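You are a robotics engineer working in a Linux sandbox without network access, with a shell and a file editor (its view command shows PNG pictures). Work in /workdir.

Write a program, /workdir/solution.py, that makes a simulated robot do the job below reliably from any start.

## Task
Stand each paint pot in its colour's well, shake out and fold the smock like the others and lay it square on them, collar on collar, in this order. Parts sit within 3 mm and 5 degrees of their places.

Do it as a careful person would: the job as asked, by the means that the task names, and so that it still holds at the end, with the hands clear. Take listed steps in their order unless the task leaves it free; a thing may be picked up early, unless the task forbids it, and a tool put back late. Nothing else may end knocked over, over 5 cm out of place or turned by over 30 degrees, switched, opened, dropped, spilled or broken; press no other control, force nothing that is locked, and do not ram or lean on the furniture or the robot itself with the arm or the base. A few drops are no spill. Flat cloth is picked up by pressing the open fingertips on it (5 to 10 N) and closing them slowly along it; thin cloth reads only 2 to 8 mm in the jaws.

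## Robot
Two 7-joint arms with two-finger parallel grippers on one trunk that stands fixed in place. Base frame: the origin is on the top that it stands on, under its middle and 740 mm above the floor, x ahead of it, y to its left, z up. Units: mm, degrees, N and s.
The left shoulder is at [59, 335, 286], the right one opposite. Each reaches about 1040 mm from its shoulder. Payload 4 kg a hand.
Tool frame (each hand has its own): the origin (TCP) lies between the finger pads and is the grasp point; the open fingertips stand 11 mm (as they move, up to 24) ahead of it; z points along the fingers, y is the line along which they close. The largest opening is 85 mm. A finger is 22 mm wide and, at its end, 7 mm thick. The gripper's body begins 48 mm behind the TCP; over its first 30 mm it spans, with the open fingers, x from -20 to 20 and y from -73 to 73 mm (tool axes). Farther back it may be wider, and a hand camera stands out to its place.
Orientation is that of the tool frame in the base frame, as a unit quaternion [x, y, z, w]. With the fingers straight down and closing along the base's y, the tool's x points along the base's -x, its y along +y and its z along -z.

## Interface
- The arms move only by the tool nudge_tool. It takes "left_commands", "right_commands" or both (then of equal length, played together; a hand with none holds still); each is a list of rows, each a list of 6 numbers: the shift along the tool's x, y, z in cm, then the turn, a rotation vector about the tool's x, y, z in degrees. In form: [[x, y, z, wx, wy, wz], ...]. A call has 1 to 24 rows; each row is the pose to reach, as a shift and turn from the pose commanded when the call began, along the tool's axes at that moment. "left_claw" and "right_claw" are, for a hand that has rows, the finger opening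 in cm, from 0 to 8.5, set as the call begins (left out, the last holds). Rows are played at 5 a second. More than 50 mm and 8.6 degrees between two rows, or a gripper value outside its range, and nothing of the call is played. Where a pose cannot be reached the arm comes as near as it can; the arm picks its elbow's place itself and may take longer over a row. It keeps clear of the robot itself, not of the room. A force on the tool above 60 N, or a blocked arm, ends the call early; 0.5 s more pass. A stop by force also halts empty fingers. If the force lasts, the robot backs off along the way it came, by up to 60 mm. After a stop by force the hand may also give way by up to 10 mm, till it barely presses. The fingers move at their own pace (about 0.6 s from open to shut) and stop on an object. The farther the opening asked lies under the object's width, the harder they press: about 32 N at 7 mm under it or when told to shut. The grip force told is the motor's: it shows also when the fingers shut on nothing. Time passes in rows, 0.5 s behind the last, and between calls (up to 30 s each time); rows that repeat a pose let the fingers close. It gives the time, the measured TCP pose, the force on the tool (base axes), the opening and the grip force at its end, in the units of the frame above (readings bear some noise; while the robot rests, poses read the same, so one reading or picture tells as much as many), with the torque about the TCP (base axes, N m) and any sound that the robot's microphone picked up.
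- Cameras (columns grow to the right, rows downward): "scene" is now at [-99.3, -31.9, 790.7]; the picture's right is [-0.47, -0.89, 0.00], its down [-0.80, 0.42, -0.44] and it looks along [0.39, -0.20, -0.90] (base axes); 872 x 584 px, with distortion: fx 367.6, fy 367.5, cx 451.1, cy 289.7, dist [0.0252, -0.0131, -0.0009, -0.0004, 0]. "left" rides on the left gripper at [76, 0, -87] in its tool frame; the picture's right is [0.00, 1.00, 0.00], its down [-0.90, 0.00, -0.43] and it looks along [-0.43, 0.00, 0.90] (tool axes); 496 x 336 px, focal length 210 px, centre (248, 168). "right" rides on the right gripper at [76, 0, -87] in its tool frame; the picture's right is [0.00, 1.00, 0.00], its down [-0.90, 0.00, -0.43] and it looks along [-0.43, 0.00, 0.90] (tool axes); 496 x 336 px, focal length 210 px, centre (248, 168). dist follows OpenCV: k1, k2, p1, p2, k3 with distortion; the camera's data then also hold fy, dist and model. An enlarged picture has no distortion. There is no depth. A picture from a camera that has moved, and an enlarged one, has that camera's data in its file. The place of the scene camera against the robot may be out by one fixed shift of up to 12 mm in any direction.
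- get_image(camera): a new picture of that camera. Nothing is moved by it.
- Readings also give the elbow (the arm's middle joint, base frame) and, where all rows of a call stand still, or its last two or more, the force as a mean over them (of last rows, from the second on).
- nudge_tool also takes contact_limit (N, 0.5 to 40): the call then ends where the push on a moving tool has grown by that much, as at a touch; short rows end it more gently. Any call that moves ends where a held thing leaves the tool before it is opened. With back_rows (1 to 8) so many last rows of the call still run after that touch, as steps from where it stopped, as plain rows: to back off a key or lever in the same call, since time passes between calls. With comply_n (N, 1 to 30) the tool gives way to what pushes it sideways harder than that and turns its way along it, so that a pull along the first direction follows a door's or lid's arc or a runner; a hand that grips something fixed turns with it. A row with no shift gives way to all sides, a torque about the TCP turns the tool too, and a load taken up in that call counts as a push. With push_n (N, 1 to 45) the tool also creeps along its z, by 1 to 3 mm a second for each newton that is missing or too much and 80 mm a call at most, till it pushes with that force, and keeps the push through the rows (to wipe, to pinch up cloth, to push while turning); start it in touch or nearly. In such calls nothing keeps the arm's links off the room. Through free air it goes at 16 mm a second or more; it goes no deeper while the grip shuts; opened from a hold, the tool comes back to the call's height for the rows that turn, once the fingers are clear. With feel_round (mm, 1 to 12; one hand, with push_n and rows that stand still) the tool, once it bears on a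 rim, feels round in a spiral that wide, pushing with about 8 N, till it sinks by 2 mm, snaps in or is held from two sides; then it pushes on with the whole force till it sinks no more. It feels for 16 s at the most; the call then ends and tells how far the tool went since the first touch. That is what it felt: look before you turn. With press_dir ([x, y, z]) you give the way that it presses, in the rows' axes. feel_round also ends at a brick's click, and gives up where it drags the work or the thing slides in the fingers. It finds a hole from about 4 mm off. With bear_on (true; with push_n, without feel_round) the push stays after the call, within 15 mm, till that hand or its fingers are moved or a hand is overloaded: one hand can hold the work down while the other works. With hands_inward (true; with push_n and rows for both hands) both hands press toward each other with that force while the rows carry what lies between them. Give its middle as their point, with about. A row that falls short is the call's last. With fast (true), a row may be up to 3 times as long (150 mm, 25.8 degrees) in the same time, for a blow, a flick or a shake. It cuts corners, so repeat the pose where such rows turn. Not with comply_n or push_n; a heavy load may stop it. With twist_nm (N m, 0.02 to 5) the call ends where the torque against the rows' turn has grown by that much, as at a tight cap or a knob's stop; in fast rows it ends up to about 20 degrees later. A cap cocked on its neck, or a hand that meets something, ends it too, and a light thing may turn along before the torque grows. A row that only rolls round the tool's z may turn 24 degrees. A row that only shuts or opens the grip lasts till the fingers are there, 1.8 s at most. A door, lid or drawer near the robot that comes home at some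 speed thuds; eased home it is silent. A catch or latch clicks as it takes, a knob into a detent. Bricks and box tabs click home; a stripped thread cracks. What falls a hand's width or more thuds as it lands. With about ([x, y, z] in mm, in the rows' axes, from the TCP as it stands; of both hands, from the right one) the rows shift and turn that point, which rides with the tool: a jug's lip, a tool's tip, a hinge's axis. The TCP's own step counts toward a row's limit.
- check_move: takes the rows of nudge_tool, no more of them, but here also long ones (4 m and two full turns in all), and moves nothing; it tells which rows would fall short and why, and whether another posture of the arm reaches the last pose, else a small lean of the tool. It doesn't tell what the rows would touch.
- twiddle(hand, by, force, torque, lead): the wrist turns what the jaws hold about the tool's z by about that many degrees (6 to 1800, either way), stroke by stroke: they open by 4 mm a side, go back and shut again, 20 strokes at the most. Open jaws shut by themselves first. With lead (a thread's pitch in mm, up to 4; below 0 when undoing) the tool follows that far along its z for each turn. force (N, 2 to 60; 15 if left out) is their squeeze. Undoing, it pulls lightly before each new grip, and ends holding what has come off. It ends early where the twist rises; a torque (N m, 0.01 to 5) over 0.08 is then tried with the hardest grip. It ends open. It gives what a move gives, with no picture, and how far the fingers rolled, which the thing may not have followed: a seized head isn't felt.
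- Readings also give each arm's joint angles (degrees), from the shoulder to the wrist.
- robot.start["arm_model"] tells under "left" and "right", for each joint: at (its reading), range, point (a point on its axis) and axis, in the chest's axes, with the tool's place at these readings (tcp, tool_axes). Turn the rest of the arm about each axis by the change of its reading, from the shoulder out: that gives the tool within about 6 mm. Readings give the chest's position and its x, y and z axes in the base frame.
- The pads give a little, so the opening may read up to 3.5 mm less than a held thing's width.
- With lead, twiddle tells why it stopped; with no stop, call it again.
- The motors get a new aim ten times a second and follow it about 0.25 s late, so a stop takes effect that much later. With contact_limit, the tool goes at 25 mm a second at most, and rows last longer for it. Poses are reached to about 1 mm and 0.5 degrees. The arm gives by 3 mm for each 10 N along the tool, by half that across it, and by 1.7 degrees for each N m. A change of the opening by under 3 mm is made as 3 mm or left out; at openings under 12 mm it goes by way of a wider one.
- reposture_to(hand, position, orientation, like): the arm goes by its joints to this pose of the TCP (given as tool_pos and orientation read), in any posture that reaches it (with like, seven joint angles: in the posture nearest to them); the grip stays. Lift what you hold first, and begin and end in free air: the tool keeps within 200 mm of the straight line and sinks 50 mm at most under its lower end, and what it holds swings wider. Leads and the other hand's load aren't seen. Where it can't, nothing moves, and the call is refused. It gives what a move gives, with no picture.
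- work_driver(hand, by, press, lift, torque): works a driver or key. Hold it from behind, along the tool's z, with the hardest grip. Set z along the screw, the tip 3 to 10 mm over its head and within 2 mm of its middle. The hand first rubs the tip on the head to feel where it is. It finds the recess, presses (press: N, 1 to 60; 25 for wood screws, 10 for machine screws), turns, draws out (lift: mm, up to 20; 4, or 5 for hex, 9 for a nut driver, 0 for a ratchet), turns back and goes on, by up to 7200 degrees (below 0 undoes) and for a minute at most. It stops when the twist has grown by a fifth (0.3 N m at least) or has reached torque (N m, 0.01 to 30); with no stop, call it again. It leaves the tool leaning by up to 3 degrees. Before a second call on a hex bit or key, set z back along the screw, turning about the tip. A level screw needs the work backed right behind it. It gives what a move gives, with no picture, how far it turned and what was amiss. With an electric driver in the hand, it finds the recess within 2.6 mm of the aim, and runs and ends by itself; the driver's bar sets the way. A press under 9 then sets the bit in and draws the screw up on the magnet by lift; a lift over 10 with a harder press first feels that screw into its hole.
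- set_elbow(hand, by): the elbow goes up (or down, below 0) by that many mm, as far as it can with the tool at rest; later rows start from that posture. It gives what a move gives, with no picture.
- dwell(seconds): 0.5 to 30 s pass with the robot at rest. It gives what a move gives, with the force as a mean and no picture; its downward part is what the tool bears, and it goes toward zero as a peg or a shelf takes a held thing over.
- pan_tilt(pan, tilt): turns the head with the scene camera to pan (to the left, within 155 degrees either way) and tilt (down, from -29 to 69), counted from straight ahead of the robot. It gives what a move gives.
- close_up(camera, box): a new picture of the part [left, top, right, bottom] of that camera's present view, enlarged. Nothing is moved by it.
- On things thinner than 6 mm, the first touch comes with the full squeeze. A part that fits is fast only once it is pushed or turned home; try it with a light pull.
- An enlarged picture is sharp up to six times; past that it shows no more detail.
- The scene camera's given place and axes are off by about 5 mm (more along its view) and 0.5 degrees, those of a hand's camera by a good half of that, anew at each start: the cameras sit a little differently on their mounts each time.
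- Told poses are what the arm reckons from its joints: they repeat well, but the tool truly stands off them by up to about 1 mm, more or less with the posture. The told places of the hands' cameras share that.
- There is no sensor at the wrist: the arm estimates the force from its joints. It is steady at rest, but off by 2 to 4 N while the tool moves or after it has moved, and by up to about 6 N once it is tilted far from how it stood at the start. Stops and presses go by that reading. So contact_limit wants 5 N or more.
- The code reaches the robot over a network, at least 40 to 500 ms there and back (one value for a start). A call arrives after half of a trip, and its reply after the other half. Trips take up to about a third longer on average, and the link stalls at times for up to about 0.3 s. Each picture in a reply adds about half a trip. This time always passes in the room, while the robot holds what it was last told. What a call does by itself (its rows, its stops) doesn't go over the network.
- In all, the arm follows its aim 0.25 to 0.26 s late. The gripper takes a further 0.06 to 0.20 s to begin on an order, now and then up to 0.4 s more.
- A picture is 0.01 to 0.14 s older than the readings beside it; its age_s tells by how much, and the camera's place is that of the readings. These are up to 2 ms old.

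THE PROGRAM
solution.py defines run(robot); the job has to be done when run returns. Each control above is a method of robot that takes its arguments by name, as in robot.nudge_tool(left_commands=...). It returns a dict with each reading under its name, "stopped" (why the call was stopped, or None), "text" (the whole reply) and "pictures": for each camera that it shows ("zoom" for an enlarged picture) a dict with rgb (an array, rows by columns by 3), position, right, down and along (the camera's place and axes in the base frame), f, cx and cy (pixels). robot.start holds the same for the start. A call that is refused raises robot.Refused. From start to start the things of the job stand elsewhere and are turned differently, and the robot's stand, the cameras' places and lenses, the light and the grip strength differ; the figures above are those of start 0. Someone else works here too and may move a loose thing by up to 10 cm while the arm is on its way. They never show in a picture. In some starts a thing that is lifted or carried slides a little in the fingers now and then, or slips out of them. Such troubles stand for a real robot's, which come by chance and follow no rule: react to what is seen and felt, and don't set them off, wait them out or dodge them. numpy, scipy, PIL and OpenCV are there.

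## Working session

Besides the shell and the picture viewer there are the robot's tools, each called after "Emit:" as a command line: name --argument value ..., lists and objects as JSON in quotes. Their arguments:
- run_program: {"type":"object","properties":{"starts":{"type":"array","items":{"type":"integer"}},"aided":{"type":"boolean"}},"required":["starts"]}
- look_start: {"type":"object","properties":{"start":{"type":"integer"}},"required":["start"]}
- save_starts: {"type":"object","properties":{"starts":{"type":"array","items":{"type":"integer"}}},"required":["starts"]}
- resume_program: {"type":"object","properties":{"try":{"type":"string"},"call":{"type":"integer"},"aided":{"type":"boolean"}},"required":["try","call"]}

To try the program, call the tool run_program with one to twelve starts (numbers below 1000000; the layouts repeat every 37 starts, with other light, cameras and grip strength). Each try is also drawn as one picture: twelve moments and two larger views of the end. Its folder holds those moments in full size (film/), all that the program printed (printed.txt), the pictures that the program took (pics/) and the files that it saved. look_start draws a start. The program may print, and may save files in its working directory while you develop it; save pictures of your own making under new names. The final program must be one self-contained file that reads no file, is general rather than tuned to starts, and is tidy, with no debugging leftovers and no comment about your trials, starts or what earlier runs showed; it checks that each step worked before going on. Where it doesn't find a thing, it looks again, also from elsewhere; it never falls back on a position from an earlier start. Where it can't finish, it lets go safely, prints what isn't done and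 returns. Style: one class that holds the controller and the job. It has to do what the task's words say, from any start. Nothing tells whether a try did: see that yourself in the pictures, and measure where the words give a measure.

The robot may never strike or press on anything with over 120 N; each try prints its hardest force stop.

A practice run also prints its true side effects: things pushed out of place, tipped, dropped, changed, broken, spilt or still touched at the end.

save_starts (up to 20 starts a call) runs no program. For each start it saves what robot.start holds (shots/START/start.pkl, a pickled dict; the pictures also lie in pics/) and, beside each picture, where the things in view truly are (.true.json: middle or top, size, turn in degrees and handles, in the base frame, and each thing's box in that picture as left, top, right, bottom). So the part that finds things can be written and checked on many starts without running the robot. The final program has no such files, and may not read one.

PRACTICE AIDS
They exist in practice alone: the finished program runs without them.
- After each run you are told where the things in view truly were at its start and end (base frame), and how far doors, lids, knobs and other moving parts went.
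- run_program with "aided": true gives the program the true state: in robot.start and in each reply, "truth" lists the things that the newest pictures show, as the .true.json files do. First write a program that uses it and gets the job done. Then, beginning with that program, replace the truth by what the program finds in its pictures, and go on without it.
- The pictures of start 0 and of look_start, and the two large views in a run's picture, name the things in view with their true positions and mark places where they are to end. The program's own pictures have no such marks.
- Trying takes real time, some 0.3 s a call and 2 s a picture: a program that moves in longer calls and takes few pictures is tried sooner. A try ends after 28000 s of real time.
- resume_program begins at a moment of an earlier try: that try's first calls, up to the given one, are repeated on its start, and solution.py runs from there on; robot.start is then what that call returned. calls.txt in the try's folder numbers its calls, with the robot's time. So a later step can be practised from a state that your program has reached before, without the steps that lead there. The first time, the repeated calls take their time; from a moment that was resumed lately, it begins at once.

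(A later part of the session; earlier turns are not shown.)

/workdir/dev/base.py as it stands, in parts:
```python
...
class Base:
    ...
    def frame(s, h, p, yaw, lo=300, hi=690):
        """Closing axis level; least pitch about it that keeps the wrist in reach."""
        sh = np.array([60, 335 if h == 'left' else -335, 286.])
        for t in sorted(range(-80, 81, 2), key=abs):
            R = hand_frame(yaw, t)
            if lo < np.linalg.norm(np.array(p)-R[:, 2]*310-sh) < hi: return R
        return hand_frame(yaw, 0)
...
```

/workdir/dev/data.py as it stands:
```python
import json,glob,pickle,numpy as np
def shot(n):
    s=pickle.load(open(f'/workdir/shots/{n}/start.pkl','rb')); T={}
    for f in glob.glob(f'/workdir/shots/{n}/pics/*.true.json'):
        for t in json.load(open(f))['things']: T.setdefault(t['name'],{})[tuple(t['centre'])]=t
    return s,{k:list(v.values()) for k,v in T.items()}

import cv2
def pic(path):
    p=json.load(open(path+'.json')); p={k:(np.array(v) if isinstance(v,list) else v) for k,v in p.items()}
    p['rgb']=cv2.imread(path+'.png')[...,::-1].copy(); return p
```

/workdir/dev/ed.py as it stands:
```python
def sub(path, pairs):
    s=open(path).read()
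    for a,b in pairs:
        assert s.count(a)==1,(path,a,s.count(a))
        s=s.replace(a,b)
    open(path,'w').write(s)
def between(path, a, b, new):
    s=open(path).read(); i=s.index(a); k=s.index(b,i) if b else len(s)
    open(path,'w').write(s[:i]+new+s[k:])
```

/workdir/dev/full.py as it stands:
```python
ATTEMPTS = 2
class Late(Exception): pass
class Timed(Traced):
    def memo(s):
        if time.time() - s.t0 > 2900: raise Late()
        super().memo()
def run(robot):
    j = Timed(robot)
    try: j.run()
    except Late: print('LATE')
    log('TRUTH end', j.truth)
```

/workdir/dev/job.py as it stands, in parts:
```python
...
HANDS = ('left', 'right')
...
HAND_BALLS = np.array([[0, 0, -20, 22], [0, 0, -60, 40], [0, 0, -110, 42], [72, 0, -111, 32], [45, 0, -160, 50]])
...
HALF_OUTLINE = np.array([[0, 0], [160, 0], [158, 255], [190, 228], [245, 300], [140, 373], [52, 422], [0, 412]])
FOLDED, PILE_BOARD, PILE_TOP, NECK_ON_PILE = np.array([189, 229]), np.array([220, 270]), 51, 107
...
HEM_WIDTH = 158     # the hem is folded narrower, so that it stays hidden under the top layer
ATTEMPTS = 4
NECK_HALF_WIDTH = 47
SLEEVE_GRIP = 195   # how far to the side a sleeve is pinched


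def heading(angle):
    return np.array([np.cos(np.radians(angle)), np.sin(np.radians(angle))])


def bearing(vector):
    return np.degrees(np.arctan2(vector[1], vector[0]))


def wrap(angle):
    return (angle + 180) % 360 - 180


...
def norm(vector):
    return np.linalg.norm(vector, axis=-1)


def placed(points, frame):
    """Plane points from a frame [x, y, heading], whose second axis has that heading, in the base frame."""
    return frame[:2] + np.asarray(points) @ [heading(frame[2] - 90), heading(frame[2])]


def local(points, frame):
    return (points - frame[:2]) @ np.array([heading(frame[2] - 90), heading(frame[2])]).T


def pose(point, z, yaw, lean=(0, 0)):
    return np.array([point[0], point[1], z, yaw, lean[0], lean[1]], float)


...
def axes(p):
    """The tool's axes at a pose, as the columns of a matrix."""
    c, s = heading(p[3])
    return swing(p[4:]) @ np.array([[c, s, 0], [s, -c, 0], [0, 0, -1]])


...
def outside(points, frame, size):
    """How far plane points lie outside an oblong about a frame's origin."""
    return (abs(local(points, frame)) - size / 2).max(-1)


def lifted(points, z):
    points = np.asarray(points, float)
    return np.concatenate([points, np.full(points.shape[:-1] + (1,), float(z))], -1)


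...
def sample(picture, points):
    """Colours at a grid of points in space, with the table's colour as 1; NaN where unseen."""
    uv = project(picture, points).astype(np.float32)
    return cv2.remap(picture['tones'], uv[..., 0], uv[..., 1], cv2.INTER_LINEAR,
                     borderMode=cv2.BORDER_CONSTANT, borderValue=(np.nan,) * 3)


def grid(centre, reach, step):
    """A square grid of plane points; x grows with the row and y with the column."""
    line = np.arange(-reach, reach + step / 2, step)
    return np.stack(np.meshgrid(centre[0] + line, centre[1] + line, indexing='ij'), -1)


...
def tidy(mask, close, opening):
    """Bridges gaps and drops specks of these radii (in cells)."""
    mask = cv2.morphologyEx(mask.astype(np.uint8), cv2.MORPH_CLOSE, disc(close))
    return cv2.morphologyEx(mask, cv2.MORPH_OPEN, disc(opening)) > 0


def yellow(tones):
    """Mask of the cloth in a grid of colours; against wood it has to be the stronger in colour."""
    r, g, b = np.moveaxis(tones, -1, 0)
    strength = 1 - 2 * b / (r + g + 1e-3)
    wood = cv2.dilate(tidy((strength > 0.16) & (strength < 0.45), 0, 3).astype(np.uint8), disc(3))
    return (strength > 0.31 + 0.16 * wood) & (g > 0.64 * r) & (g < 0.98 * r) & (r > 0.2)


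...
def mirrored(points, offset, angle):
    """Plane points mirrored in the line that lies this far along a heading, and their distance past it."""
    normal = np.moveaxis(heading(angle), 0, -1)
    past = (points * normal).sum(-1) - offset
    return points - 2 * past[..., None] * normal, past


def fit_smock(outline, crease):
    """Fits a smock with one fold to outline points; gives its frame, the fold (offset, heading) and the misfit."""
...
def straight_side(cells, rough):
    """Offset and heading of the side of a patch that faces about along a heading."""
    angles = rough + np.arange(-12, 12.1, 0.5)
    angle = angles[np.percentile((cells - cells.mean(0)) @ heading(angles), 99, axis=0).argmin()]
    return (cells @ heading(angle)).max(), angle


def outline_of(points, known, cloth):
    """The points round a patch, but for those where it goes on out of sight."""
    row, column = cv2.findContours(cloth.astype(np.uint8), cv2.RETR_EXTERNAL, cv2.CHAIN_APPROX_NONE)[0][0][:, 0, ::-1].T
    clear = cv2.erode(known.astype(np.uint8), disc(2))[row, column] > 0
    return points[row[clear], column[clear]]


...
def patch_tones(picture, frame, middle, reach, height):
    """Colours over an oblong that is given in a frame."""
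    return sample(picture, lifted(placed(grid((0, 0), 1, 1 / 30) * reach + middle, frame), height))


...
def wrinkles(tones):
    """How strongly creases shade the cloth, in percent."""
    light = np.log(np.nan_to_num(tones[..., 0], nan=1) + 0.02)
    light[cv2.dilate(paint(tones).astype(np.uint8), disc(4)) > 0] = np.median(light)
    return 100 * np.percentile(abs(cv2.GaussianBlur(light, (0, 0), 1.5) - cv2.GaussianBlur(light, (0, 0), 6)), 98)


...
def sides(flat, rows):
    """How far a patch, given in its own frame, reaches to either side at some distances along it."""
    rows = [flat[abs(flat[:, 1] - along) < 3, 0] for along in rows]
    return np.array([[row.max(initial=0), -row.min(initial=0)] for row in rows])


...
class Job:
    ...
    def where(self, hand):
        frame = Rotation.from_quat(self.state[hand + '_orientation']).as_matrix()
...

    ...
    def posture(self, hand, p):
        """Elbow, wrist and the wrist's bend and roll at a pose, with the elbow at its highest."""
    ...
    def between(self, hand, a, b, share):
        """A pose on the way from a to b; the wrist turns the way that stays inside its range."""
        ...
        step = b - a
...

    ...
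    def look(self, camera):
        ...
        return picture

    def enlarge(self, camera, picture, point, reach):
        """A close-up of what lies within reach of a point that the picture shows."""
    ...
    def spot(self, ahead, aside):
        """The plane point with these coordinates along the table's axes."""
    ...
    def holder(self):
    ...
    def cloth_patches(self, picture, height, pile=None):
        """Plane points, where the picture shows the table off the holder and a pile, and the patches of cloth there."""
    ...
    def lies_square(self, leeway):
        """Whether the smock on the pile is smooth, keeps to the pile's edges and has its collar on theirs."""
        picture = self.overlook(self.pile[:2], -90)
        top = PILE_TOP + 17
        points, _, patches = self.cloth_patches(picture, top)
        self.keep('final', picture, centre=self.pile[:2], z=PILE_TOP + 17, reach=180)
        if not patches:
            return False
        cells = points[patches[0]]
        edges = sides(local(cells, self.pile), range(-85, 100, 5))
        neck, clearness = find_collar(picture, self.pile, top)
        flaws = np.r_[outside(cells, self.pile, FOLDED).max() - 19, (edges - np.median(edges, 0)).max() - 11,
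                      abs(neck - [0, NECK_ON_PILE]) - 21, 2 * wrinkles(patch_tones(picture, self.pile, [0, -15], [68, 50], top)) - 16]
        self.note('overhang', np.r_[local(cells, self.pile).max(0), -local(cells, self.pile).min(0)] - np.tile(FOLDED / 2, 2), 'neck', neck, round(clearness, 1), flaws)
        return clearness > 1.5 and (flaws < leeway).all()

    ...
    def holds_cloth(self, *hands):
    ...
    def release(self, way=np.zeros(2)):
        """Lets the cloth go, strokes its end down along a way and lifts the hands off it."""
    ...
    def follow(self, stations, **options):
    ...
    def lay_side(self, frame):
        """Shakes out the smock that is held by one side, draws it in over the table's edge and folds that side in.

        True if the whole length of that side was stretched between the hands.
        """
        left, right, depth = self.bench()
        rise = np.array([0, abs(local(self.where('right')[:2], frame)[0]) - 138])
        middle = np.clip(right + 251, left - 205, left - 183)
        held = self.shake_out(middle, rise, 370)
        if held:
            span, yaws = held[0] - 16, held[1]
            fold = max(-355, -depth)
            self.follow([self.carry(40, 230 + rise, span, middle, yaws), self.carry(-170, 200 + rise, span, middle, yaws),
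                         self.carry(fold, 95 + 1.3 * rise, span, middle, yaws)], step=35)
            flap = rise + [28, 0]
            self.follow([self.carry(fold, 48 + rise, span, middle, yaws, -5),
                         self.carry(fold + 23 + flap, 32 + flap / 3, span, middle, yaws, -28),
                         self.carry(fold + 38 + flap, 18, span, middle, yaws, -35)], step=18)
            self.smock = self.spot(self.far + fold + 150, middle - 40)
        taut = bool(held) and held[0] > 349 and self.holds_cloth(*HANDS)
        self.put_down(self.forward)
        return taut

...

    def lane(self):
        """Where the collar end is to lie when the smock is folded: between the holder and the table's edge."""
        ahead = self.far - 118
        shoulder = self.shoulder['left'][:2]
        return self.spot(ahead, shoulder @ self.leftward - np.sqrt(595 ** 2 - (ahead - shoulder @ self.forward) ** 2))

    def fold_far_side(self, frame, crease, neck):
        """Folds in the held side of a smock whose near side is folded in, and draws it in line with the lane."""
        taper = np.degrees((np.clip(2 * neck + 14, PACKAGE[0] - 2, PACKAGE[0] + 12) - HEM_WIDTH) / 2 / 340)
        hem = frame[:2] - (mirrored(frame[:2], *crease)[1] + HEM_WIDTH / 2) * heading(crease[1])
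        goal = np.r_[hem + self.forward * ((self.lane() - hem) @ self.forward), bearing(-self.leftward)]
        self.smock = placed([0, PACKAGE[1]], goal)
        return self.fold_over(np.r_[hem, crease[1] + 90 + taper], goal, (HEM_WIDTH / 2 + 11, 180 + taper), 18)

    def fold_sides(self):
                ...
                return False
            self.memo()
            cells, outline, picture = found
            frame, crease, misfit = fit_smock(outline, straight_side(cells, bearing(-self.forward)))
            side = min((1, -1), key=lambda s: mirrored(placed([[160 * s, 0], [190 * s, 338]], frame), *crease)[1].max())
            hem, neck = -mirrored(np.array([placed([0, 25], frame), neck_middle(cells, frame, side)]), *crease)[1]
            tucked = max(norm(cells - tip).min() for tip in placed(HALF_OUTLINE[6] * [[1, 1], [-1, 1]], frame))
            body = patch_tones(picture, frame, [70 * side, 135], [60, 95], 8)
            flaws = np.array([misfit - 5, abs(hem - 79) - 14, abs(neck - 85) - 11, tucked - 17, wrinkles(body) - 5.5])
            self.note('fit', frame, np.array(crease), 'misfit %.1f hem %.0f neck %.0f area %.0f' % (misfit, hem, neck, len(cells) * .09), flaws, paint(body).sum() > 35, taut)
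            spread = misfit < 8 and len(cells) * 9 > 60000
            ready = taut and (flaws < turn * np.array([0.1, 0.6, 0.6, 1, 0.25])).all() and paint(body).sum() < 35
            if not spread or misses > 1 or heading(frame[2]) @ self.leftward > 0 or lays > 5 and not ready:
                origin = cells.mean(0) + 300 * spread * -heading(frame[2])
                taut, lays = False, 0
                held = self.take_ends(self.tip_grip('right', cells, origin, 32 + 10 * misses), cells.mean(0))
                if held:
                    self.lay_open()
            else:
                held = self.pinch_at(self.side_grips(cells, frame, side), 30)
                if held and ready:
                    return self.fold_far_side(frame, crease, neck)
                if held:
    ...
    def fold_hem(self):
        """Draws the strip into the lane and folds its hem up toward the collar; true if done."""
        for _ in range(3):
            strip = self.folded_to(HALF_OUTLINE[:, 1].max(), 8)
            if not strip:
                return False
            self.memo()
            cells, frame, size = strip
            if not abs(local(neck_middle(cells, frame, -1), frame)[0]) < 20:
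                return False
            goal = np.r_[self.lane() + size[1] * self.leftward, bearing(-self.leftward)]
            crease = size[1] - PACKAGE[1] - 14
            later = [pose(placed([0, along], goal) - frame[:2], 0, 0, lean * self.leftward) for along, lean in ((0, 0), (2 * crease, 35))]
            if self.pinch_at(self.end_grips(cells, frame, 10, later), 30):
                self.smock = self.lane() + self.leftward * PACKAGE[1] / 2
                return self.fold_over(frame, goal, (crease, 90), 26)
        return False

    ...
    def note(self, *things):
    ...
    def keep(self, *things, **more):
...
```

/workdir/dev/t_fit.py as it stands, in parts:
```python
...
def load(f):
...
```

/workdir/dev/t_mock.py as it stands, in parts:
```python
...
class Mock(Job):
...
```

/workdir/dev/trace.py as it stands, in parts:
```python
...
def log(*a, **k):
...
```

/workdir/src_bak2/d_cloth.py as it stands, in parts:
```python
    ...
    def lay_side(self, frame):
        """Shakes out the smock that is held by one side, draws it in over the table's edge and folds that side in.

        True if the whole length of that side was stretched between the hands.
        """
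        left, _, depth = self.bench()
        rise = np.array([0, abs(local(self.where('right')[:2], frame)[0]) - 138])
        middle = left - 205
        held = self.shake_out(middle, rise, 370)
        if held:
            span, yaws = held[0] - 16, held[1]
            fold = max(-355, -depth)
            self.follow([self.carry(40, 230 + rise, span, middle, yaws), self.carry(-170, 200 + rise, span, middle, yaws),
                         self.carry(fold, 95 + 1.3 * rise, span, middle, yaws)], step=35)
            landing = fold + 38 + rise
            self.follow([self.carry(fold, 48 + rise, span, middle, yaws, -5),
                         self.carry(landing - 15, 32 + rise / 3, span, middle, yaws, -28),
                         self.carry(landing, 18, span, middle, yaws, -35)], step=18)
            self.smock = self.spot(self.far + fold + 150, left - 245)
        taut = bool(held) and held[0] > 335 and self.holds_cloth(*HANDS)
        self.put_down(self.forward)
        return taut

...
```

```bash
cd /workdir/dev && cat > t_vis.py <<'E'
import sys; sys.argv=['x','']
exec(open('t_mock.py').read().split("V=len")[0]); V=False
def balls(s,hand):
    p=s.P[hand]
    joints = [s.shoulder[hand] * [1, 1, 0], s.shoulder[hand], *s.posture(hand, p)[:2], p[:3] - 150 * axes(p)[:, 2]]
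    return np.vstack([np.linspace(joints[:-1], joints[1:], 15).reshape(-1, 3), p[:3] + HAND_BALLS[:, :3] @ axes(p).T]), np.r_[np.full(60,48),HAND_BALLS[:,3]]
def seen(s,eye,pts):
    ok=np.ones(len(pts),bool)
    for h in HANDS:
        B,R=balls(s,h)
        d=pts-eye; t=np.clip(((B-eye)@d.T)/(d*d).sum(1),0,1)
        ok&=(norm(eye+t[...,None]*d-B[:,None])>R[:,None]).all(0)
    return ok
class M(Mock):
    def play(s,paths,claws=None,**o):
        if getattr(s,'on',0):
            goal=s.goal; out=[]
            for i in range(len(paths['left'])):
                for h in paths: s.P[h]=paths[h][i]
                if i in(0,len(paths['left'])//4,len(paths['left'])//2,len(paths['left'])-1):
                    out.append('a%.0f '%local(s.P['left'][:2],goal)[1]+'/'.join('%d'%seen(s,s.eye,lifted(placed([[x,y] for y in range(280,380,10)],goal),8)).sum() for x in (-90,90)))
            s.out.append(' '.join(out))
        else:
            for h in paths: s.P[h]=paths[h][-1]
    def fold_over(s,frame,goal,*a):
        s.on=1; s.goal=goal; s.out=[]; Mock.fold_over(s,frame,goal,*a); print(s.out[0].split()[-2:],s.out[1], [round(s.P[h][3]) for h in HANDS])
for st in range(37):
    j=M(st); j.eye=np.array(shot(st)[0]['pictures']['scene']['position'])
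    if j.pile is None: j.pile=np.r_[j.holder()+j.spot(100,-750),180]
    print(st,j.holder(),j.eye,end=' '); j.fold_hem()
E
python t_vis.py
```

```text
0 [182. 165.] [-99. -32. 791.] ['a8', '0/10'] a21 6/10 a121 10/10 a262 0/10 a386 10/10 [-2, 0]
1 [282.  15.] [-85. -45. 810.] ['a8', '0/9'] a21 0/10 a103 10/10 a213 10/10 a386 10/10 [0, 5]
2 [282.  15.] [-88. -44. 807.] ['a8', '0/10'] a21 0/10 a103 10/10 a213 10/10 a386 10/10 [0, 5]
3 [282.  15.] [-87. -40. 806.] ['a8', '0/10'] a21 0/10 a103 10/10 a213 10/10 a386 10/10 [0, 5]
4 [232. -35.] [-92. -47. 805.] ['a8', '0/10'] a21 0/10 a103 10/10 a213 10/10 a386 10/10 [3, 151]
5 [282.  15.] [-93. -55. 810.] ['a8', '0/9'] a21 0/10 a103 10/10 a213 10/10 a386 10/10 [0, 5]
6 [189.  68.] [-86. -25. 800.] ['a8', '0/0'] a21 0/5 a102 0/10 a213 1/10 a386 10/10 [43, 50]
7 [282. 165.] [-96. -30. 792.] ['a8', '0/10'] a21 0/10 a103 10/10 a213 10/10 a386 10/10 [0, 5]
8 [182. -85.] [-120.  -48.  786.] ['a8', '7/10'] a21 10/10 a103 10/10 a213 9/10 a386 10/10 [1, 133]
9 [282. 215.] [-86. -26. 800.] ['a8', '0/10'] a21 0/10 a103 10/10 a213 10/10 a386 10/10 [0, 5]
10 [182. 115.] [-110.  -36.  786.] ['a8', '2/10'] a21 7/10 a121 10/10 a262 0/10 a386 10/10 [-3, 0]
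11 [182.  15.] [-111.  -48.  791.] ['a8', '0/10'] a21 4/10 a121 10/10 a262 0/10 a386 10/10 [-3, 0]
12 [282. 115.] [-98. -41. 796.] ['a8', '0/10'] a21 0/10 a103 10/10 a213 10/10 a386 10/10 [0, 5]
13 [182.  65.] [-104.  -39.  790.] ['a8', '0/10'] a21 5/10 a121 10/10 a262 0/10 a386 10/10 [-2, 0]
14 [282.  15.] [-88. -44. 807.] ['a8', '0/10'] a21 0/10 a103 10/10 a213 10/10 a386 10/10 [0, 5]
15 [232. -35.] [-112.  -41.  787.] ['a8', '0/10'] a21 3/10 a103 10/10 a213 10/10 a386 10/10 [3, 151]
16 [282. 115.] [-92. -38. 799.] ['a8', '0/10'] a21 0/10 a103 10/10 a213 10/10 a386 10/10 [0, 5]
17 [282.  15.] [-90. -49. 808.] ['a8', '0/9'] a21 0/10 a103 10/10 a213 10/10 a386 10/10 [0, 5]
18 [282. -85.] [-97. -46. 800.] ['a8', '7/10'] a21 10/10 a103 10/10 a213 10/10 a386 10/10 [-11, 152]
19 [282.  15.] [-94. -45. 802.] ['a8', '0/10'] a21 0/10 a103 10/10 a213 10/10 a386 10/10 [0, 5]
20 [182. 165.] [-101.  -46.  796.] ['a8', '0/10'] a21 3/10 a121 10/10 a246 1/10 a386 10/10 [-1, 1]
21 [282.  15.] [-95. -44. 800.] ['a8', '0/10'] a21 0/10 a103 10/10 a213 10/10 a386 10/10 [0, 5]
22 [182. -85.] [-120.  -52.  788.] ['a8', '6/10'] a21 9/10 a103 10/10 a213 10/10 a386 10/10 [1, 133]
23 [282. 165.] [-112.  -38.  786.] ['a8', '0/10'] a21 0/10 a103 10/10 a213 10/10 a386 10/10 [0, 5]
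24 [189.  68.] [-85. -15. 798.] ['a8', '0/0'] a21 0/2 a102 0/10 a213 2/10 a386 10/10 [43, 50]
25 [282.  15.] [-100.  -46.  797.] ['a8', '0/10'] a21 0/10 a103 10/10 a213 10/10 a386 10/10 [0, 5]
26 [282.  15.] [-96. -55. 807.] ['a8', '0/9'] a21 0/10 a103 10/10 a213 10/10 a386 10/10 [0, 5]
27 [282.  15.] [-106.  -44.  792.] ['a8', '0/10'] a21 0/10 a103 10/10 a213 10/10 a386 10/10 [0, 5]
28 [189.  69.] [-83. -14. 800.] ['a8', '0/0'] a21 0/1 a102 0/10 a213 2/10 a386 10/10 [43, 50]
29 [282. 115.] [-105.  -28.  785.] ['a8', '0/10'] a21 0/10 a103 10/10 a213 10/10 a386 10/10 [0, 5]
30 [182. 115.] [-111.  -38.  786.] ['a8', '2/10'] a21 6/10 a121 10/10 a262 0/10 a386 10/10 [-3, 0]
31 [282. -85.] [-108.  -48.  793.] ['a8', '9/10'] a21 10/10 a103 10/10 a213 10/10 a386 10/10 [-11, 152]
32 [232. 165.] [-93. -35. 797.] ['a8', '0/10'] a21 0/10 a103 10/10 a229 5/10 a386 10/10 [0, 2]
33 [182. -85.] [-113.  -54.  793.] ['a8', '5/10'] a21 8/10 a103 10/10 a213 9/10 a386 10/10 [1, 133]
34 [282. -85.] [-114.  -53.  792.] ['a8', '9/10'] a21 10/10 a103 10/10 a213 10/10 a386 10/10 [-11, 152]
35 [182.  65.] [-110.  -41.  787.] ['a8', '1/10'] a21 6/10 a121 10/10 a262 0/10 a386 10/10 [-3, 0]
36 [232. -35.] [-98. -46. 799.] ['a8', '0/10'] a21 0/10 a103 10/10 a213 10/10 a386 10/10 [3, 151]
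```

```bash
cd /workdir && cp -r src src_bak5 && python - <<'E'
import sys; sys.path.insert(0,'dev')
from ed import *
between('src/d_cloth.py','    def fold_over(','    def lane(','''    def trailed(self, frame, edges):
        """A strip's frame, turned about the hem to where the head sees the edges of its collar end."""
        flat = grid((0, 0), 1, 1 / 150) * [150, 45] + [0, SHOULDERS]
        points = lifted(placed(flat, frame), 8)
        picture = self.enlarge('scene', self.look('scene'), points[150, 150], 130)
        self.keep('trail', picture, frame=frame, edges=edges, cam='scene')
        share = tidy(yellow(sample(picture, points)), 2, 2).mean(1)
        slope = np.gradient(cv2.GaussianBlur(share, (1, 0), 1, sigmaY=3).ravel())
        shifts = np.arange(-36, 37)
        match = np.interp(shifts - edges[1], flat[:, 0, 0], slope) - np.interp(shifts + edges[0], flat[:, 0, 0], slope)
        self.note('trail', shifts[match.argmax()], match.max().round(3))
        return frame - [0, 0, np.degrees(shifts[match.argmax()] / SHOULDERS) * (match.max() > 0.05)]

    def fold_over(self, frame, goal, line, height, edges=None):
        """Draws the pinched smock from its frame to another and folds what is held over a line; true if the hands held on.

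        The line (offset, heading) is given in the smock's frame. If its edges are given, the fold follows them.
        """
        first = {h: self.where(h) for h in HANDS}
        drawn = {h: pose(placed(local(p[:2], frame), goal), 35, p[3] + wrap(goal[2] - frame[2])) for h, p in first.items()}

        def station(share, rise, lean):
            ways = {h: placed(mirrored(local(p[:2], goal), *line)[0], goal) - p[:2] for h, p in drawn.items()}
            return {h: pose(drawn[h][:2] + share * way, height + rise * norm(way) / 2, drawn[h][3], -lean * way / norm(way))
                    for h, way in ways.items()}

        self.follow([{h: pose(0.9 * p[:2] + 0.1 * drawn[h][:2], 35, p[3], p[4:]) for h, p in first.items()}, drawn], step=30)
        self.follow([station(0.2, 0.5, 0)], step=22)
        if edges is not None:
            goal = self.trailed(goal, edges)
        self.follow([station(0.5, 0.7, 10), station(0.8, 0.4, 28), station(1, 0, 35)], step=22)
        held = self.holds_cloth(*HANDS)
        self.release(heading(bearing(self.where('right')[:2] - drawn['right'][:2])))
        return held

''')
sub('src/d_cloth.py',[
("return self.fold_over(frame, goal, (crease, 90), 26)","edges = sides(local(cells, frame), range(SHOULDERS - 45, SHOULDERS + 46, 10)).mean(0)\n                return self.fold_over(frame, goal, (crease, 90), 26, edges)"),
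("PACKAGE[0] + 12) - HEM_WIDTH","PACKAGE[0] + 16) - HEM_WIDTH"),
("abs(neck - 85) - 11,","abs(neck - 88) - 14,"),
("held[0] > 349","held[0] > 335"),
("spread = misfit < 8 and len(cells) * 9 > 60000","spread = misfit < 10 and len(cells) * 9 > 72000 and misses < 2"),
("""            if not spread or misses > 1 or heading(frame[2]) @ self.leftward > 0 or lays > 5 and not ready:
                origin = cells.mean(0) + 300 * spread * -heading(frame[2])
""","""            if not spread or heading(frame[2]) @ self.leftward > 0 or lays > 6 and not ready:
                # A sleeve's tip is wanted. While none shows, the ends are swapped, which lets it fall out.
                origin = placed([-200 * side, 0], frame) if spread else cells.mean(0) - 300 * self.leftward * (len(cells) * 9 > 45000)
"""),
])
sub('src/a_head.py',[("NECK_HALF_WIDTH = 47\n","NECK_HALF_WIDTH = 47\nSHOULDERS = 320     # where the folded sides are followed, from the hem\n")])
E
python dev/build.py dev/full.py && python dev/lint.py dev/job.py
cd dev; cat > t_trap.py <<'E'
from t_fit import *
for pat in sys.argv[1:]:
  for f in sorted(glob.glob('/workdir/runs/'+pat+'/*_final.pkl')):
    j,p=load(f); n=int(f.split('/')[-1].split('_')[0])
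    ms=[m for m in glob.glob(f.rsplit('/',1)[0]+'/memo_*') if int(m.split('_')[-1][:-4])<n]
    pile=pickle.load(open(max(ms,key=lambda m:int(m.split('_')[-1][:-4])),'rb'))['pile']
    points,_,patches=j.cloth_patches(p,68)
    flat=local(points[patches[0]],pile)
    e=sides(flat,range(-85,100,5)); w=e.sum(1)
    (c,size,a)=cv2.minAreaRect(flat.astype(np.float32))
    print(f[14:-10],'w fold %.0f mid %.0f max %.0f'%(w[:4].mean(),w[16:20].mean(),w.max()),'rect',np.sort(size).round(),'fill %.2f'%(len(flat)*9/np.prod(np.add(size,3))), 'angle %.1f'%((a+45)%90-45))
E
python t_trap.py '043_*' '045_*'
```

```text
unused globals {'Job'}
missing attrs set()
unused methods {'__init__', 'run'}
long lines [458, 459, 909, 1170, 1186, 1187, 1263, 1449, 1454, 1489, 1552, 1600]
043_start12/339 w fold 185 mid 189 max 198 rect [198. 222.] fill 0.90 angle 0.0
043_start13/297 w fold 179 mid 197 max 201 rect [201. 234.] fill 0.91 angle 0.0
043_start18/316 w fold 175 mid 190 max 195 rect [195. 221.] fill 0.89 angle 3.1
043_start30/346 w fold 176 mid 196 max 201 rect [201. 225.] fill 0.88 angle 0.0
043_start33/327 w fold 171 mid 213 max 231 rect [231. 236.] fill 0.80 angle -6.3
043_start34/319 w fold 198 mid 204 max 207 rect [213. 219.] fill 0.89 angle 0.0
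043_start36/394 w fold 179 mid 194 max 207 rect [207. 228.] fill 0.85 angle 0.0
043_start6/283 w fold 196 mid 217 max 218 rect [221. 240.] fill 0.85 angle 0.0
043_start7/312 w fold 189 mid 198 max 201 rect [203. 239.] fill 0.90 angle 1.8
045_start37/301 w fold 188 mid 201 max 204 rect [204. 222.] fill 0.91 angle 0.0
045_start41/391 w fold 169 mid 183 max 192 rect [192. 234.] fill 0.86 angle 0.0
045_start46/285 w fold 176 mid 202 max 213 rect [213. 219.] fill 0.87 angle 0.0
045_start57/351 w fold 176 mid 200 max 201 rect [208. 229.] fill 0.85 angle -4.1
045_start59/341 w fold 177 mid 204 max 210 rect [210. 219.] fill 0.86 angle 0.0
045_start61/288 w fold 180 mid 193 max 199 rect [199. 236.] fill 0.86 angle 4.4
045_start68/331 w fold 197 mid 205 max 210 rect [210. 219.] fill 0.90 angle 0.0
045_start70/311 w fold 192 mid 198 max 201 rect [201. 216.] fill 0.93 angle 0.0
045_start72/382 w fold 188 mid 195 max 201 rect [202. 232.] fill 0.86 angle 4.1
045_start73/299 w fold 187 mid 193 max 195 rect [197. 223.] fill 0.90 angle 1.7
```

```bash
cd /workdir/dev && python - <<'E'
from t_fit import *
for f in sorted(glob.glob('/workdir/runs/04[35]_*/*_final.pkl')):
    p=pickle.load(open(f,'rb'))
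    for t in p['truth']:
        if 'own_corners' in t: print(f[14:-10],{k:v for k,v in t.items() if k not in('own_corners','name','box')})
print([t for t in p['truth'] if 'own_corners' not in t])
E
```

```text
043_start12/339 {'centre': [409.0, -256.0, 64.0], 'corners': [[501.0, -345.0, 65.0], [511.0, -172.0, 67.0], [320.0, -163.0, 67.0], [314.0, -356.0, 71.0]], 'top_z': 86.0, 'lies_open': 0.28, 'neck': [296.0, -268.0, 64.0]}
043_start13/297 {'centre': [339.0, -317.0, 65.0], 'corners': [[436.0, -410.0, 75.0], [434.0, -229.0, 75.0], [224.0, -236.0, 60.0], [235.0, -415.0, 60.0]], 'top_z': 88.0, 'lies_open': 0.3, 'neck': [221.0, -331.0, 49.0]}
043_start18/316 {'centre': [403.0, -348.0, 63.0], 'corners': [[498.0, -427.0, 79.0], [498.0, -265.0, 62.0], [297.0, -266.0, 63.0], [310.0, -451.0, 64.0]], 'top_z': 87.0, 'lies_open': 0.27, 'neck': [296.0, -362.0, 55.0]}
043_start30/346 {'centre': [353.0, -307.0, 63.0], 'corners': [[450.0, -392.0, 71.0], [452.0, -231.0, 67.0], [253.0, -217.0, 83.0], [257.0, -400.0, 61.0]], 'top_z': 87.0, 'lies_open': 0.27, 'neck': [245.0, -321.0, 57.0]}
043_start33/327 {'centre': [337.0, -368.0, 65.0], 'corners': [[453.0, -293.0, 67.0], [245.0, -256.0, 65.0], [239.0, -493.0, 51.0], [411.0, -459.0, 65.0]], 'top_z': 91.0, 'lies_open': 0.31, 'neck': [237.0, -318.0, 52.0]}
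043_start34/319 {'centre': [406.0, -349.0, 63.0], 'corners': [[495.0, -443.0, 73.0], [498.0, -256.0, 72.0], [310.0, -262.0, 63.0], [312.0, -455.0, 64.0]], 'top_z': 88.0, 'lies_open': 0.29, 'neck': [295.0, -348.0, 53.0]}
043_start36/394 {'centre': [349.0, -296.0, 65.0], 'corners': [[450.0, -378.0, 70.0], [444.0, -206.0, 68.0], [239.0, -222.0, 64.0], [241.0, -393.0, 49.0]], 'top_z': 88.0, 'lies_open': 0.29, 'neck': [233.0, -304.0, 47.0]}
043_start6/283 {'centre': [617.0, -126.0, 64.0], 'corners': [[622.0, -3.0, 74.0], [469.0, -137.0, 54.0], [586.0, -271.0, 54.0], [749.0, -138.0, 63.0]], 'top_z': 87.0, 'lies_open': 0.32, 'neck': [520.0, -208.0, 52.0]}
043_start7/312 {'centre': [407.0, -252.0, 64.0], 'corners': [[502.0, -343.0, 72.0], [507.0, -162.0, 56.0], [285.0, -174.0, 58.0], [299.0, -362.0, 48.0]], 'top_z': 86.0, 'lies_open': 0.31, 'neck': [283.0, -264.0, 51.0]}
045_start37/301 {'centre': [312.0, -311.0, 62.0], 'corners': [[402.0, -402.0, 74.0], [409.0, -230.0, 60.0], [209.0, -217.0, 63.0], [219.0, -419.0, 52.0]], 'top_z': 89.0, 'lies_open': 0.29, 'neck': [200.0, -302.0, 58.0]}
045_start41/391 {'centre': [350.0, -294.0, 66.0], 'corners': [[446.0, -375.0, 73.0], [447.0, -215.0, 70.0], [228.0, -225.0, 66.0], [270.0, -400.0, 58.0]], 'top_z': 90.0, 'lies_open': 0.28, 'neck': [230.0, -302.0, 52.0]}
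045_start46/285 {'centre': [427.0, -241.0, 62.0], 'corners': [[513.0, -336.0, 71.0], [526.0, -167.0, 66.0], [331.0, -138.0, 58.0], [334.0, -356.0, 58.0]], 'top_z': 86.0, 'lies_open': 0.3, 'neck': [314.0, -232.0, 52.0]}
045_start57/351 {'centre': [332.0, -311.0, 64.0], 'corners': [[439.0, -242.0, 74.0], [229.0, -221.0, 64.0], [215.0, -398.0, 68.0], [418.0, -405.0, 68.0]], 'top_z': 87.0, 'lies_open': 0.29, 'neck': [221.0, -298.0, 52.0]}
045_start59/341 {'centre': [357.0, -340.0, 64.0], 'corners': [[439.0, -434.0, 72.0], [454.0, -269.0, 71.0], [253.0, -262.0, 58.0], [264.0, -454.0, 55.0]], 'top_z': 91.0, 'lies_open': 0.28, 'neck': [247.0, -309.0, 73.0]}
045_start61/288 {'centre': [599.0, -140.0, 65.0], 'corners': [[730.0, -133.0, 67.0], [615.0, -11.0, 66.0], [461.0, -157.0, 63.0], [588.0, -280.0, 61.0]], 'top_z': 88.0, 'lies_open': 0.29, 'neck': [527.0, -227.0, 52.0]}
045_start68/331 {'centre': [422.0, -349.0, 62.0], 'corners': [[513.0, -439.0, 69.0], [521.0, -261.0, 66.0], [328.0, -250.0, 72.0], [329.0, -453.0, 61.0]], 'top_z': 85.0, 'lies_open': 0.29, 'neck': [315.0, -353.0, 54.0]}
045_start70/311 {'centre': [348.0, -351.0, 64.0], 'corners': [[430.0, -451.0, 68.0], [449.0, -269.0, 75.0], [243.0, -258.0, 76.0], [243.0, -459.0, 56.0]], 'top_z': 89.0, 'lies_open': 0.29, 'neck': [242.0, -342.0, 53.0]}
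045_start72/382 {'centre': [327.0, -326.0, 64.0], 'corners': [[426.0, -405.0, 78.0], [417.0, -232.0, 71.0], [211.0, -256.0, 67.0], [246.0, -439.0, 47.0]], 'top_z': 85.0, 'lies_open': 0.28, 'neck': [215.0, -332.0, 52.0]}
045_start73/299 {'centre': [364.0, -301.0, 65.0], 'corners': [[457.0, -390.0, 67.0], [465.0, -214.0, 69.0], [260.0, -209.0, 64.0], [263.0, -398.0, 75.0]], 'top_z': 89.0, 'lies_open': 0.28, 'neck': [252.0, -312.0, 52.0]}
[{'name': 'paint pot', 'centre': [209.0, -93.0, 40.0], 'size': [38.0, 38.0, 45.0], 'yaw': -37.0, 'tilt': 0, 'foot_top_z': [17.0, 62.0]}, {'name': 'paint pot', 'centre': [212.0, -36.0, 40.0], 'size': [38.0, 38.0, 45.0], 'yaw': 158.0, 'tilt': 0, 'foot_top_z': [17.0, 62.0]}, {'name': 'paint pot', 'centre': [213.0, 22.0, 40.0], 'size': [38.0, 38.0, 45.0], 'yaw': 70.0, 'tilt': 0, 'foot_top_z': [17.0, 62.0]}, {'name': 'paint pot', 'centre': [270.0, -96.0, 40.0], 'size': [38.0, 38.0, 45.0], 'yaw': 139.0, 'tilt': 0, 'foot_top_z': [17.0, 62.0]}, {'name': 'paint pot', 'centre': [273.0, 20.0, 40.0], 'size': [38.0, 38.0, 45.0], 'yaw': -109.0, 'tilt': 0, 'foot_top_z': [17.0, 62.0]}, {'name': 'folded smock', 'centre': [351.0, -297.0, 40.0], 'size': [189.0, 229.0, 21.0], 'yaw': 91.0, 'tilt': 0, 'foot_top_z': [30.0, 51.0]}, {'name': 'folded smock', 'centre': [341.0, -302.0, 19.0], 'size': [189.0, 229.0, 21.0], 'yaw': 89.0, 'tilt': 0, 'foot_top_z': [7.0, 31.0]}]
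```

```bash
cd /workdir && python - <<'E'
import sys; sys.path.insert(0,'dev')
from ed import *
sub('src/d_cloth.py',[
("PACKAGE[0] + 16) - HEM_WIDTH","PACKAGE[0] + 8) - HEM_WIDTH"),
("abs(neck - 88) - 14,","abs(neck - 87) - 13,"),
("""        flaws = np.r_[outside(cells, self.pile, FOLDED).max() - 19, (edges - np.median(edges, 0)).max() - 11,
                      abs(neck - [0, NECK_ON_PILE]) - 21, 2 * wrinkles(patch_tones(picture, self.pile, [0, -15], [68, 50], top)) - 16]
""","""        widths, creases = edges.sum(1), wrinkles(patch_tones(picture, self.pile, [0, -15], [68, 50], top))
        flaws = np.r_[outside(cells, self.pile, FOLDED).max() - 21, widths.max() - FOLDED[0] - 23,
                      widths.max() - widths[:4].mean() - 32, (edges - np.median(edges, 0)).max() - 11,
                      abs(neck - [0, NECK_ON_PILE]) - 22, 2 * creases - 16]
"""),
])
E
python dev/build.py dev/full.py && python dev/lint.py dev/job.py
cd dev; python show.py 5 2000 '045_start59/3[5-9]*_smock' '045_start59/4*_smock' '045_start59/3[5-9]*_tail' '045_start59/4*_tail' '045_start57/3[6-9]*_smock' '045_start57/4*_smock' '045_start72/39*_smock' '045_start72/4*_smock'
```

```text
unused globals {'Job'}
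missing attrs set()
unused methods {'run', '__init__'}
long lines [458, 459, 909, 1170, 1189, 1265, 1451, 1456, 1491, 1554, 1602]
```

View /workdir/dev/v.jpg

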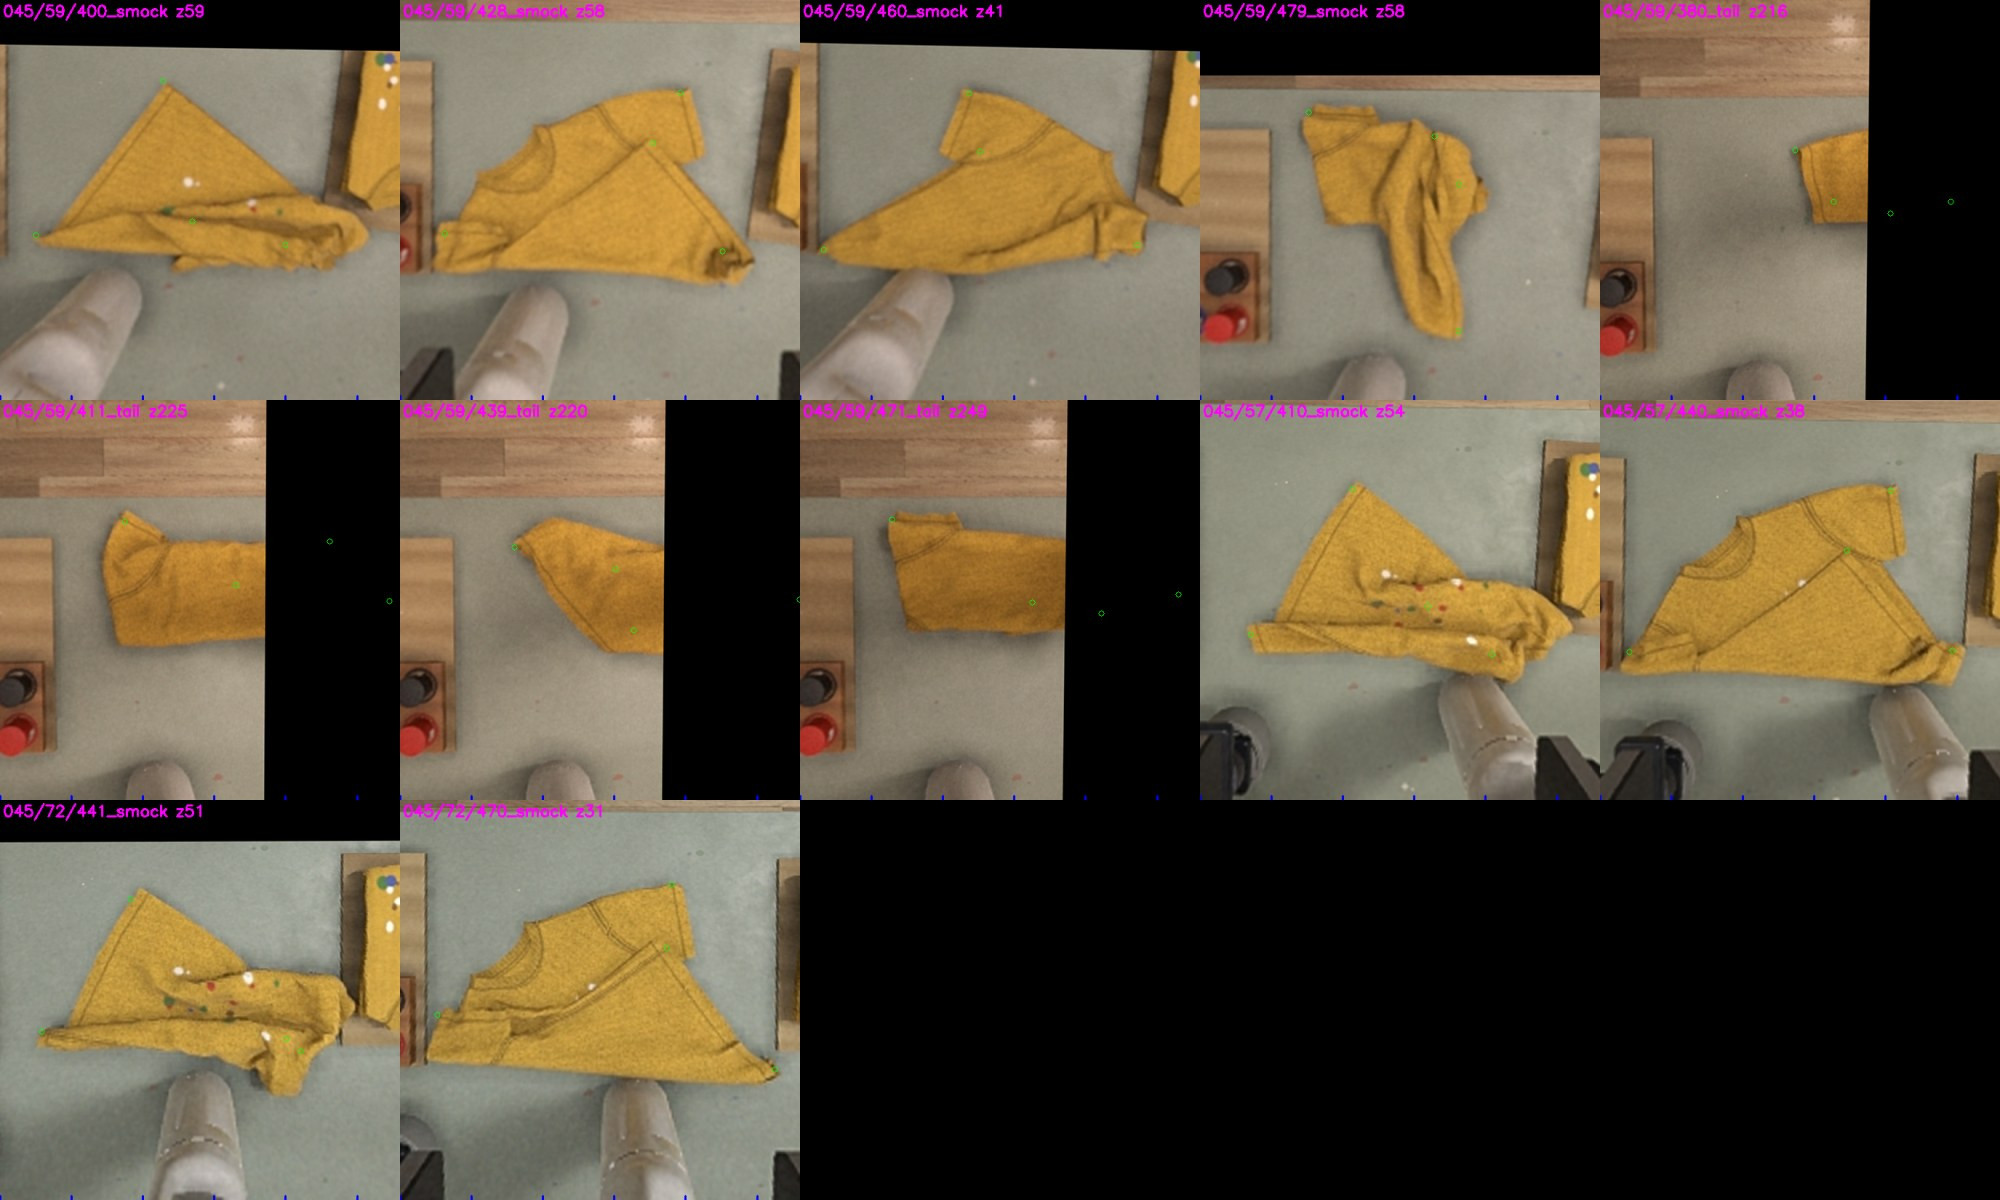

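```bash
cd /workdir/dev && cat > t_sleeve.py <<'E'
from t_fit import *
import re
from multiprocessing import Pool
def one(a):
    f,line=a
    j,p=load(f)
    points,known,patches=j.cloth_patches(p,8,p['pile'])
    cells=points[patches[0]]; outline=outline_of(points,known,patches[0])
    frame,crease,misfit=fit_smock(outline,straight_side(cells,bearing(-j.forward)))
    side = min((1, -1), key=lambda s: mirrored(placed([[160 * s, 0], [190 * s, 338]], frame), *crease)[1].max())
    sl=placed(np.linspace(HALF_OUTLINE[3:5],HALF_OUTLINE[4:6],6).reshape(-1,2)*[side,1],frame)
    d=norm(sl[:,None]-outline).min(1)
    return len(cells)*9//100,round(misfit,1),round(d.mean()),round(d.max()),round(wrap(frame[2]-bearing(-j.leftward))),f[14:-10]
jobs=[]
for d in sorted(glob.glob('/workdir/runs/04[345]_*')):
    n=0
    for l in open(d+'/log.txt'):
        m=re.match(r'\[(\d+)\] get_image',l)
        if m: n=int(m.group(1))
        m=re.search(r'^NOTE fit.*area (\d+)',l)
        if m and 400<int(m.group(1))<965: jobs.append((f'{d}/{n:03d}_smock.pkl',l))
with Pool(6) as P:
    for r in sorted(P.map(one,jobs)): print(r)
E
python t_sleeve.py
```

```text
(496, np.float64(9.6), 10, 39, -119, '044_start36/054')
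(614, np.float64(9.0), 66, 100, -30, '045_start57/410')
(614, np.float64(11.3), 75, 109, 59, '045_start72/441')
(622, np.float64(7.6), 3, 5, 175, '045_start59/400')
(632, np.float64(11.4), 3, 7, 30, '045_start43/327')
(645, np.float64(7.4), 42, 62, 29, '045_start38/349')
(648, np.float64(7.6), 41, 60, 29, '045_start38/361')
(655, np.float64(7.4), 41, 61, 30, '045_start38/337')
(674, np.float64(8.6), 62, 97, 50, '045_start59/460')
(695, np.float64(6.9), 65, 91, -28, '045_start43/260')
(696, np.float64(6.8), 24, 77, 29, '045_start43/263')
(702, np.float64(6.6), 63, 89, -28, '045_start43/257')
(721, np.float64(7.8), 36, 53, -8, '044_start9/109')
(735, np.float64(7.2), 3, 7, 54, '044_start13/053')
(782, np.float64(7.1), 5, 13, 130, '045_start59/428')
(784, np.float64(3.9), 3, 7, 39, '043_start22/289')
(791, np.float64(4.6), 57, 80, -31, '045_start43/299')
(792, np.float64(4.7), 56, 80, -31, '045_start43/296')
(792, np.float64(4.7), 58, 82, -30, '045_start43/293')
(798, np.float64(7.5), 6, 16, 38, '044_start9/056')
(823, np.float64(3.7), 3, 7, 44, '045_start59/236')
(823, np.float64(5.3), 2, 5, 49, '044_start36/087')
(824, np.float64(5.7), 4, 14, 44, '043_start7/203')
(825, np.float64(4.3), 3, 5, 44, '045_start57/209')
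(829, np.float64(4.7), 2, 4, 50, '044_start12/053')
(831, np.float64(5.0), 3, 6, 44, '043_start18/214')
(831, np.float64(5.0), 3, 6, 44, '044_start18/051')
(838, np.float64(3.7), 3, 7, 43, '043_start33/224')
(839, np.float64(4.2), 5, 12, 47, '044_start22/054')
(839, np.float64(4.4), 2, 5, 47, '044_start6/053')
(840, np.float64(6.2), 3, 6, 40, '045_start70/207')
(844, np.float64(7.3), 7, 19, 6, '044_start20/080')
(849, np.float64(4.6), 3, 5, 42, '044_start0/053')
(855, np.float64(3.9), 3, 5, 46, '043_start34/177')
(858, np.float64(6.8), 6, 12, 52, '045_start43/182')
(860, np.float64(4.2), 10, 23, -31, '043_start0/479')
(869, np.float64(7.0), 16, 34, 31, '044_start34/099')
(870, np.float64(5.5), 2, 5, 42, '045_start37/200')
(873, np.float64(4.2), 4, 9, 47, '043_start6/178')
(876, np.float64(3.8), 4, 9, 44, '045_start68/232')
(877, np.float64(3.9), 3, 5, 44, '045_start41/281')
(877, np.float64(3.9), 3, 8, 44, '045_start46/186')
(878, np.float64(6.5), 5, 13, 38, '043_start0/296')
(879, np.float64(4.3), 3, 7, 46, '044_start4/050')
(880, np.float64(4.0), 3, 5, 45, '045_start72/198')
(886, np.float64(4.6), 3, 8, 44, '043_start13/196')
(894, np.float64(4.5), 6, 11, 48, '045_start61/178')
(899, np.float64(4.3), 3, 6, 46, '043_start30/198')
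(901, np.float64(7.3), 9, 22, 6, '045_start57/230')
(904, np.float64(4.8), 5, 12, 48, '045_start73/194')
(905, np.float64(3.8), 5, 12, 46, '043_start12/245')
(909, np.float64(5.1), 6, 13, 142, '043_start0/450')
(912, np.float64(8.3), 8, 19, -2, '044_start9/078')
(913, np.float64(6.4), 6, 14, 12, '043_start34/197')
(913, np.float64(7.5), 5, 16, 1, '044_start13/075')
(915, np.float64(3.4), 4, 10, 49, '044_start20/059')
(924, np.float64(8.6), 6, 14, 4, '045_start43/202')
(925, np.float64(6.1), 4, 13, -2, '044_start20/101')
(925, np.float64(6.1), 8, 16, 4, '044_start6/074')
(933, np.float64(4.4), 36, 99, -89, '044_start34/067')
(934, np.float64(3.4), 6, 13, 50, '045_start38/391')
(935, np.float64(4.2), 6, 15, 50, '045_start38/178')
(939, np.float64(4.0), 34, 97, -90, '044_start34/055')
(944, np.float64(3.3), 55, 87, -93, '043_start22/259')
(944, np.float64(3.9), 40, 86, -88, '044_start34/051')
(947, np.float64(5.0), 9, 21, 7, '043_start12/264')
(948, np.float64(4.4), 5, 11, 46, '043_start36/230')
(951, np.float64(4.7), 6, 12, 128, '045_start43/230')
(956, np.float64(7.5), 6, 15, -1, '044_start12/073')
(957, np.float64(6.0), 9, 14, 14, '043_start30/220')
(958, np.float64(6.2), 10, 23, 6, '045_start38/198')
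(961, np.float64(6.8), 3, 8, -157, '043_start0/420')
(962, np.float64(5.8), 11, 26, 8, '043_start6/199')
```

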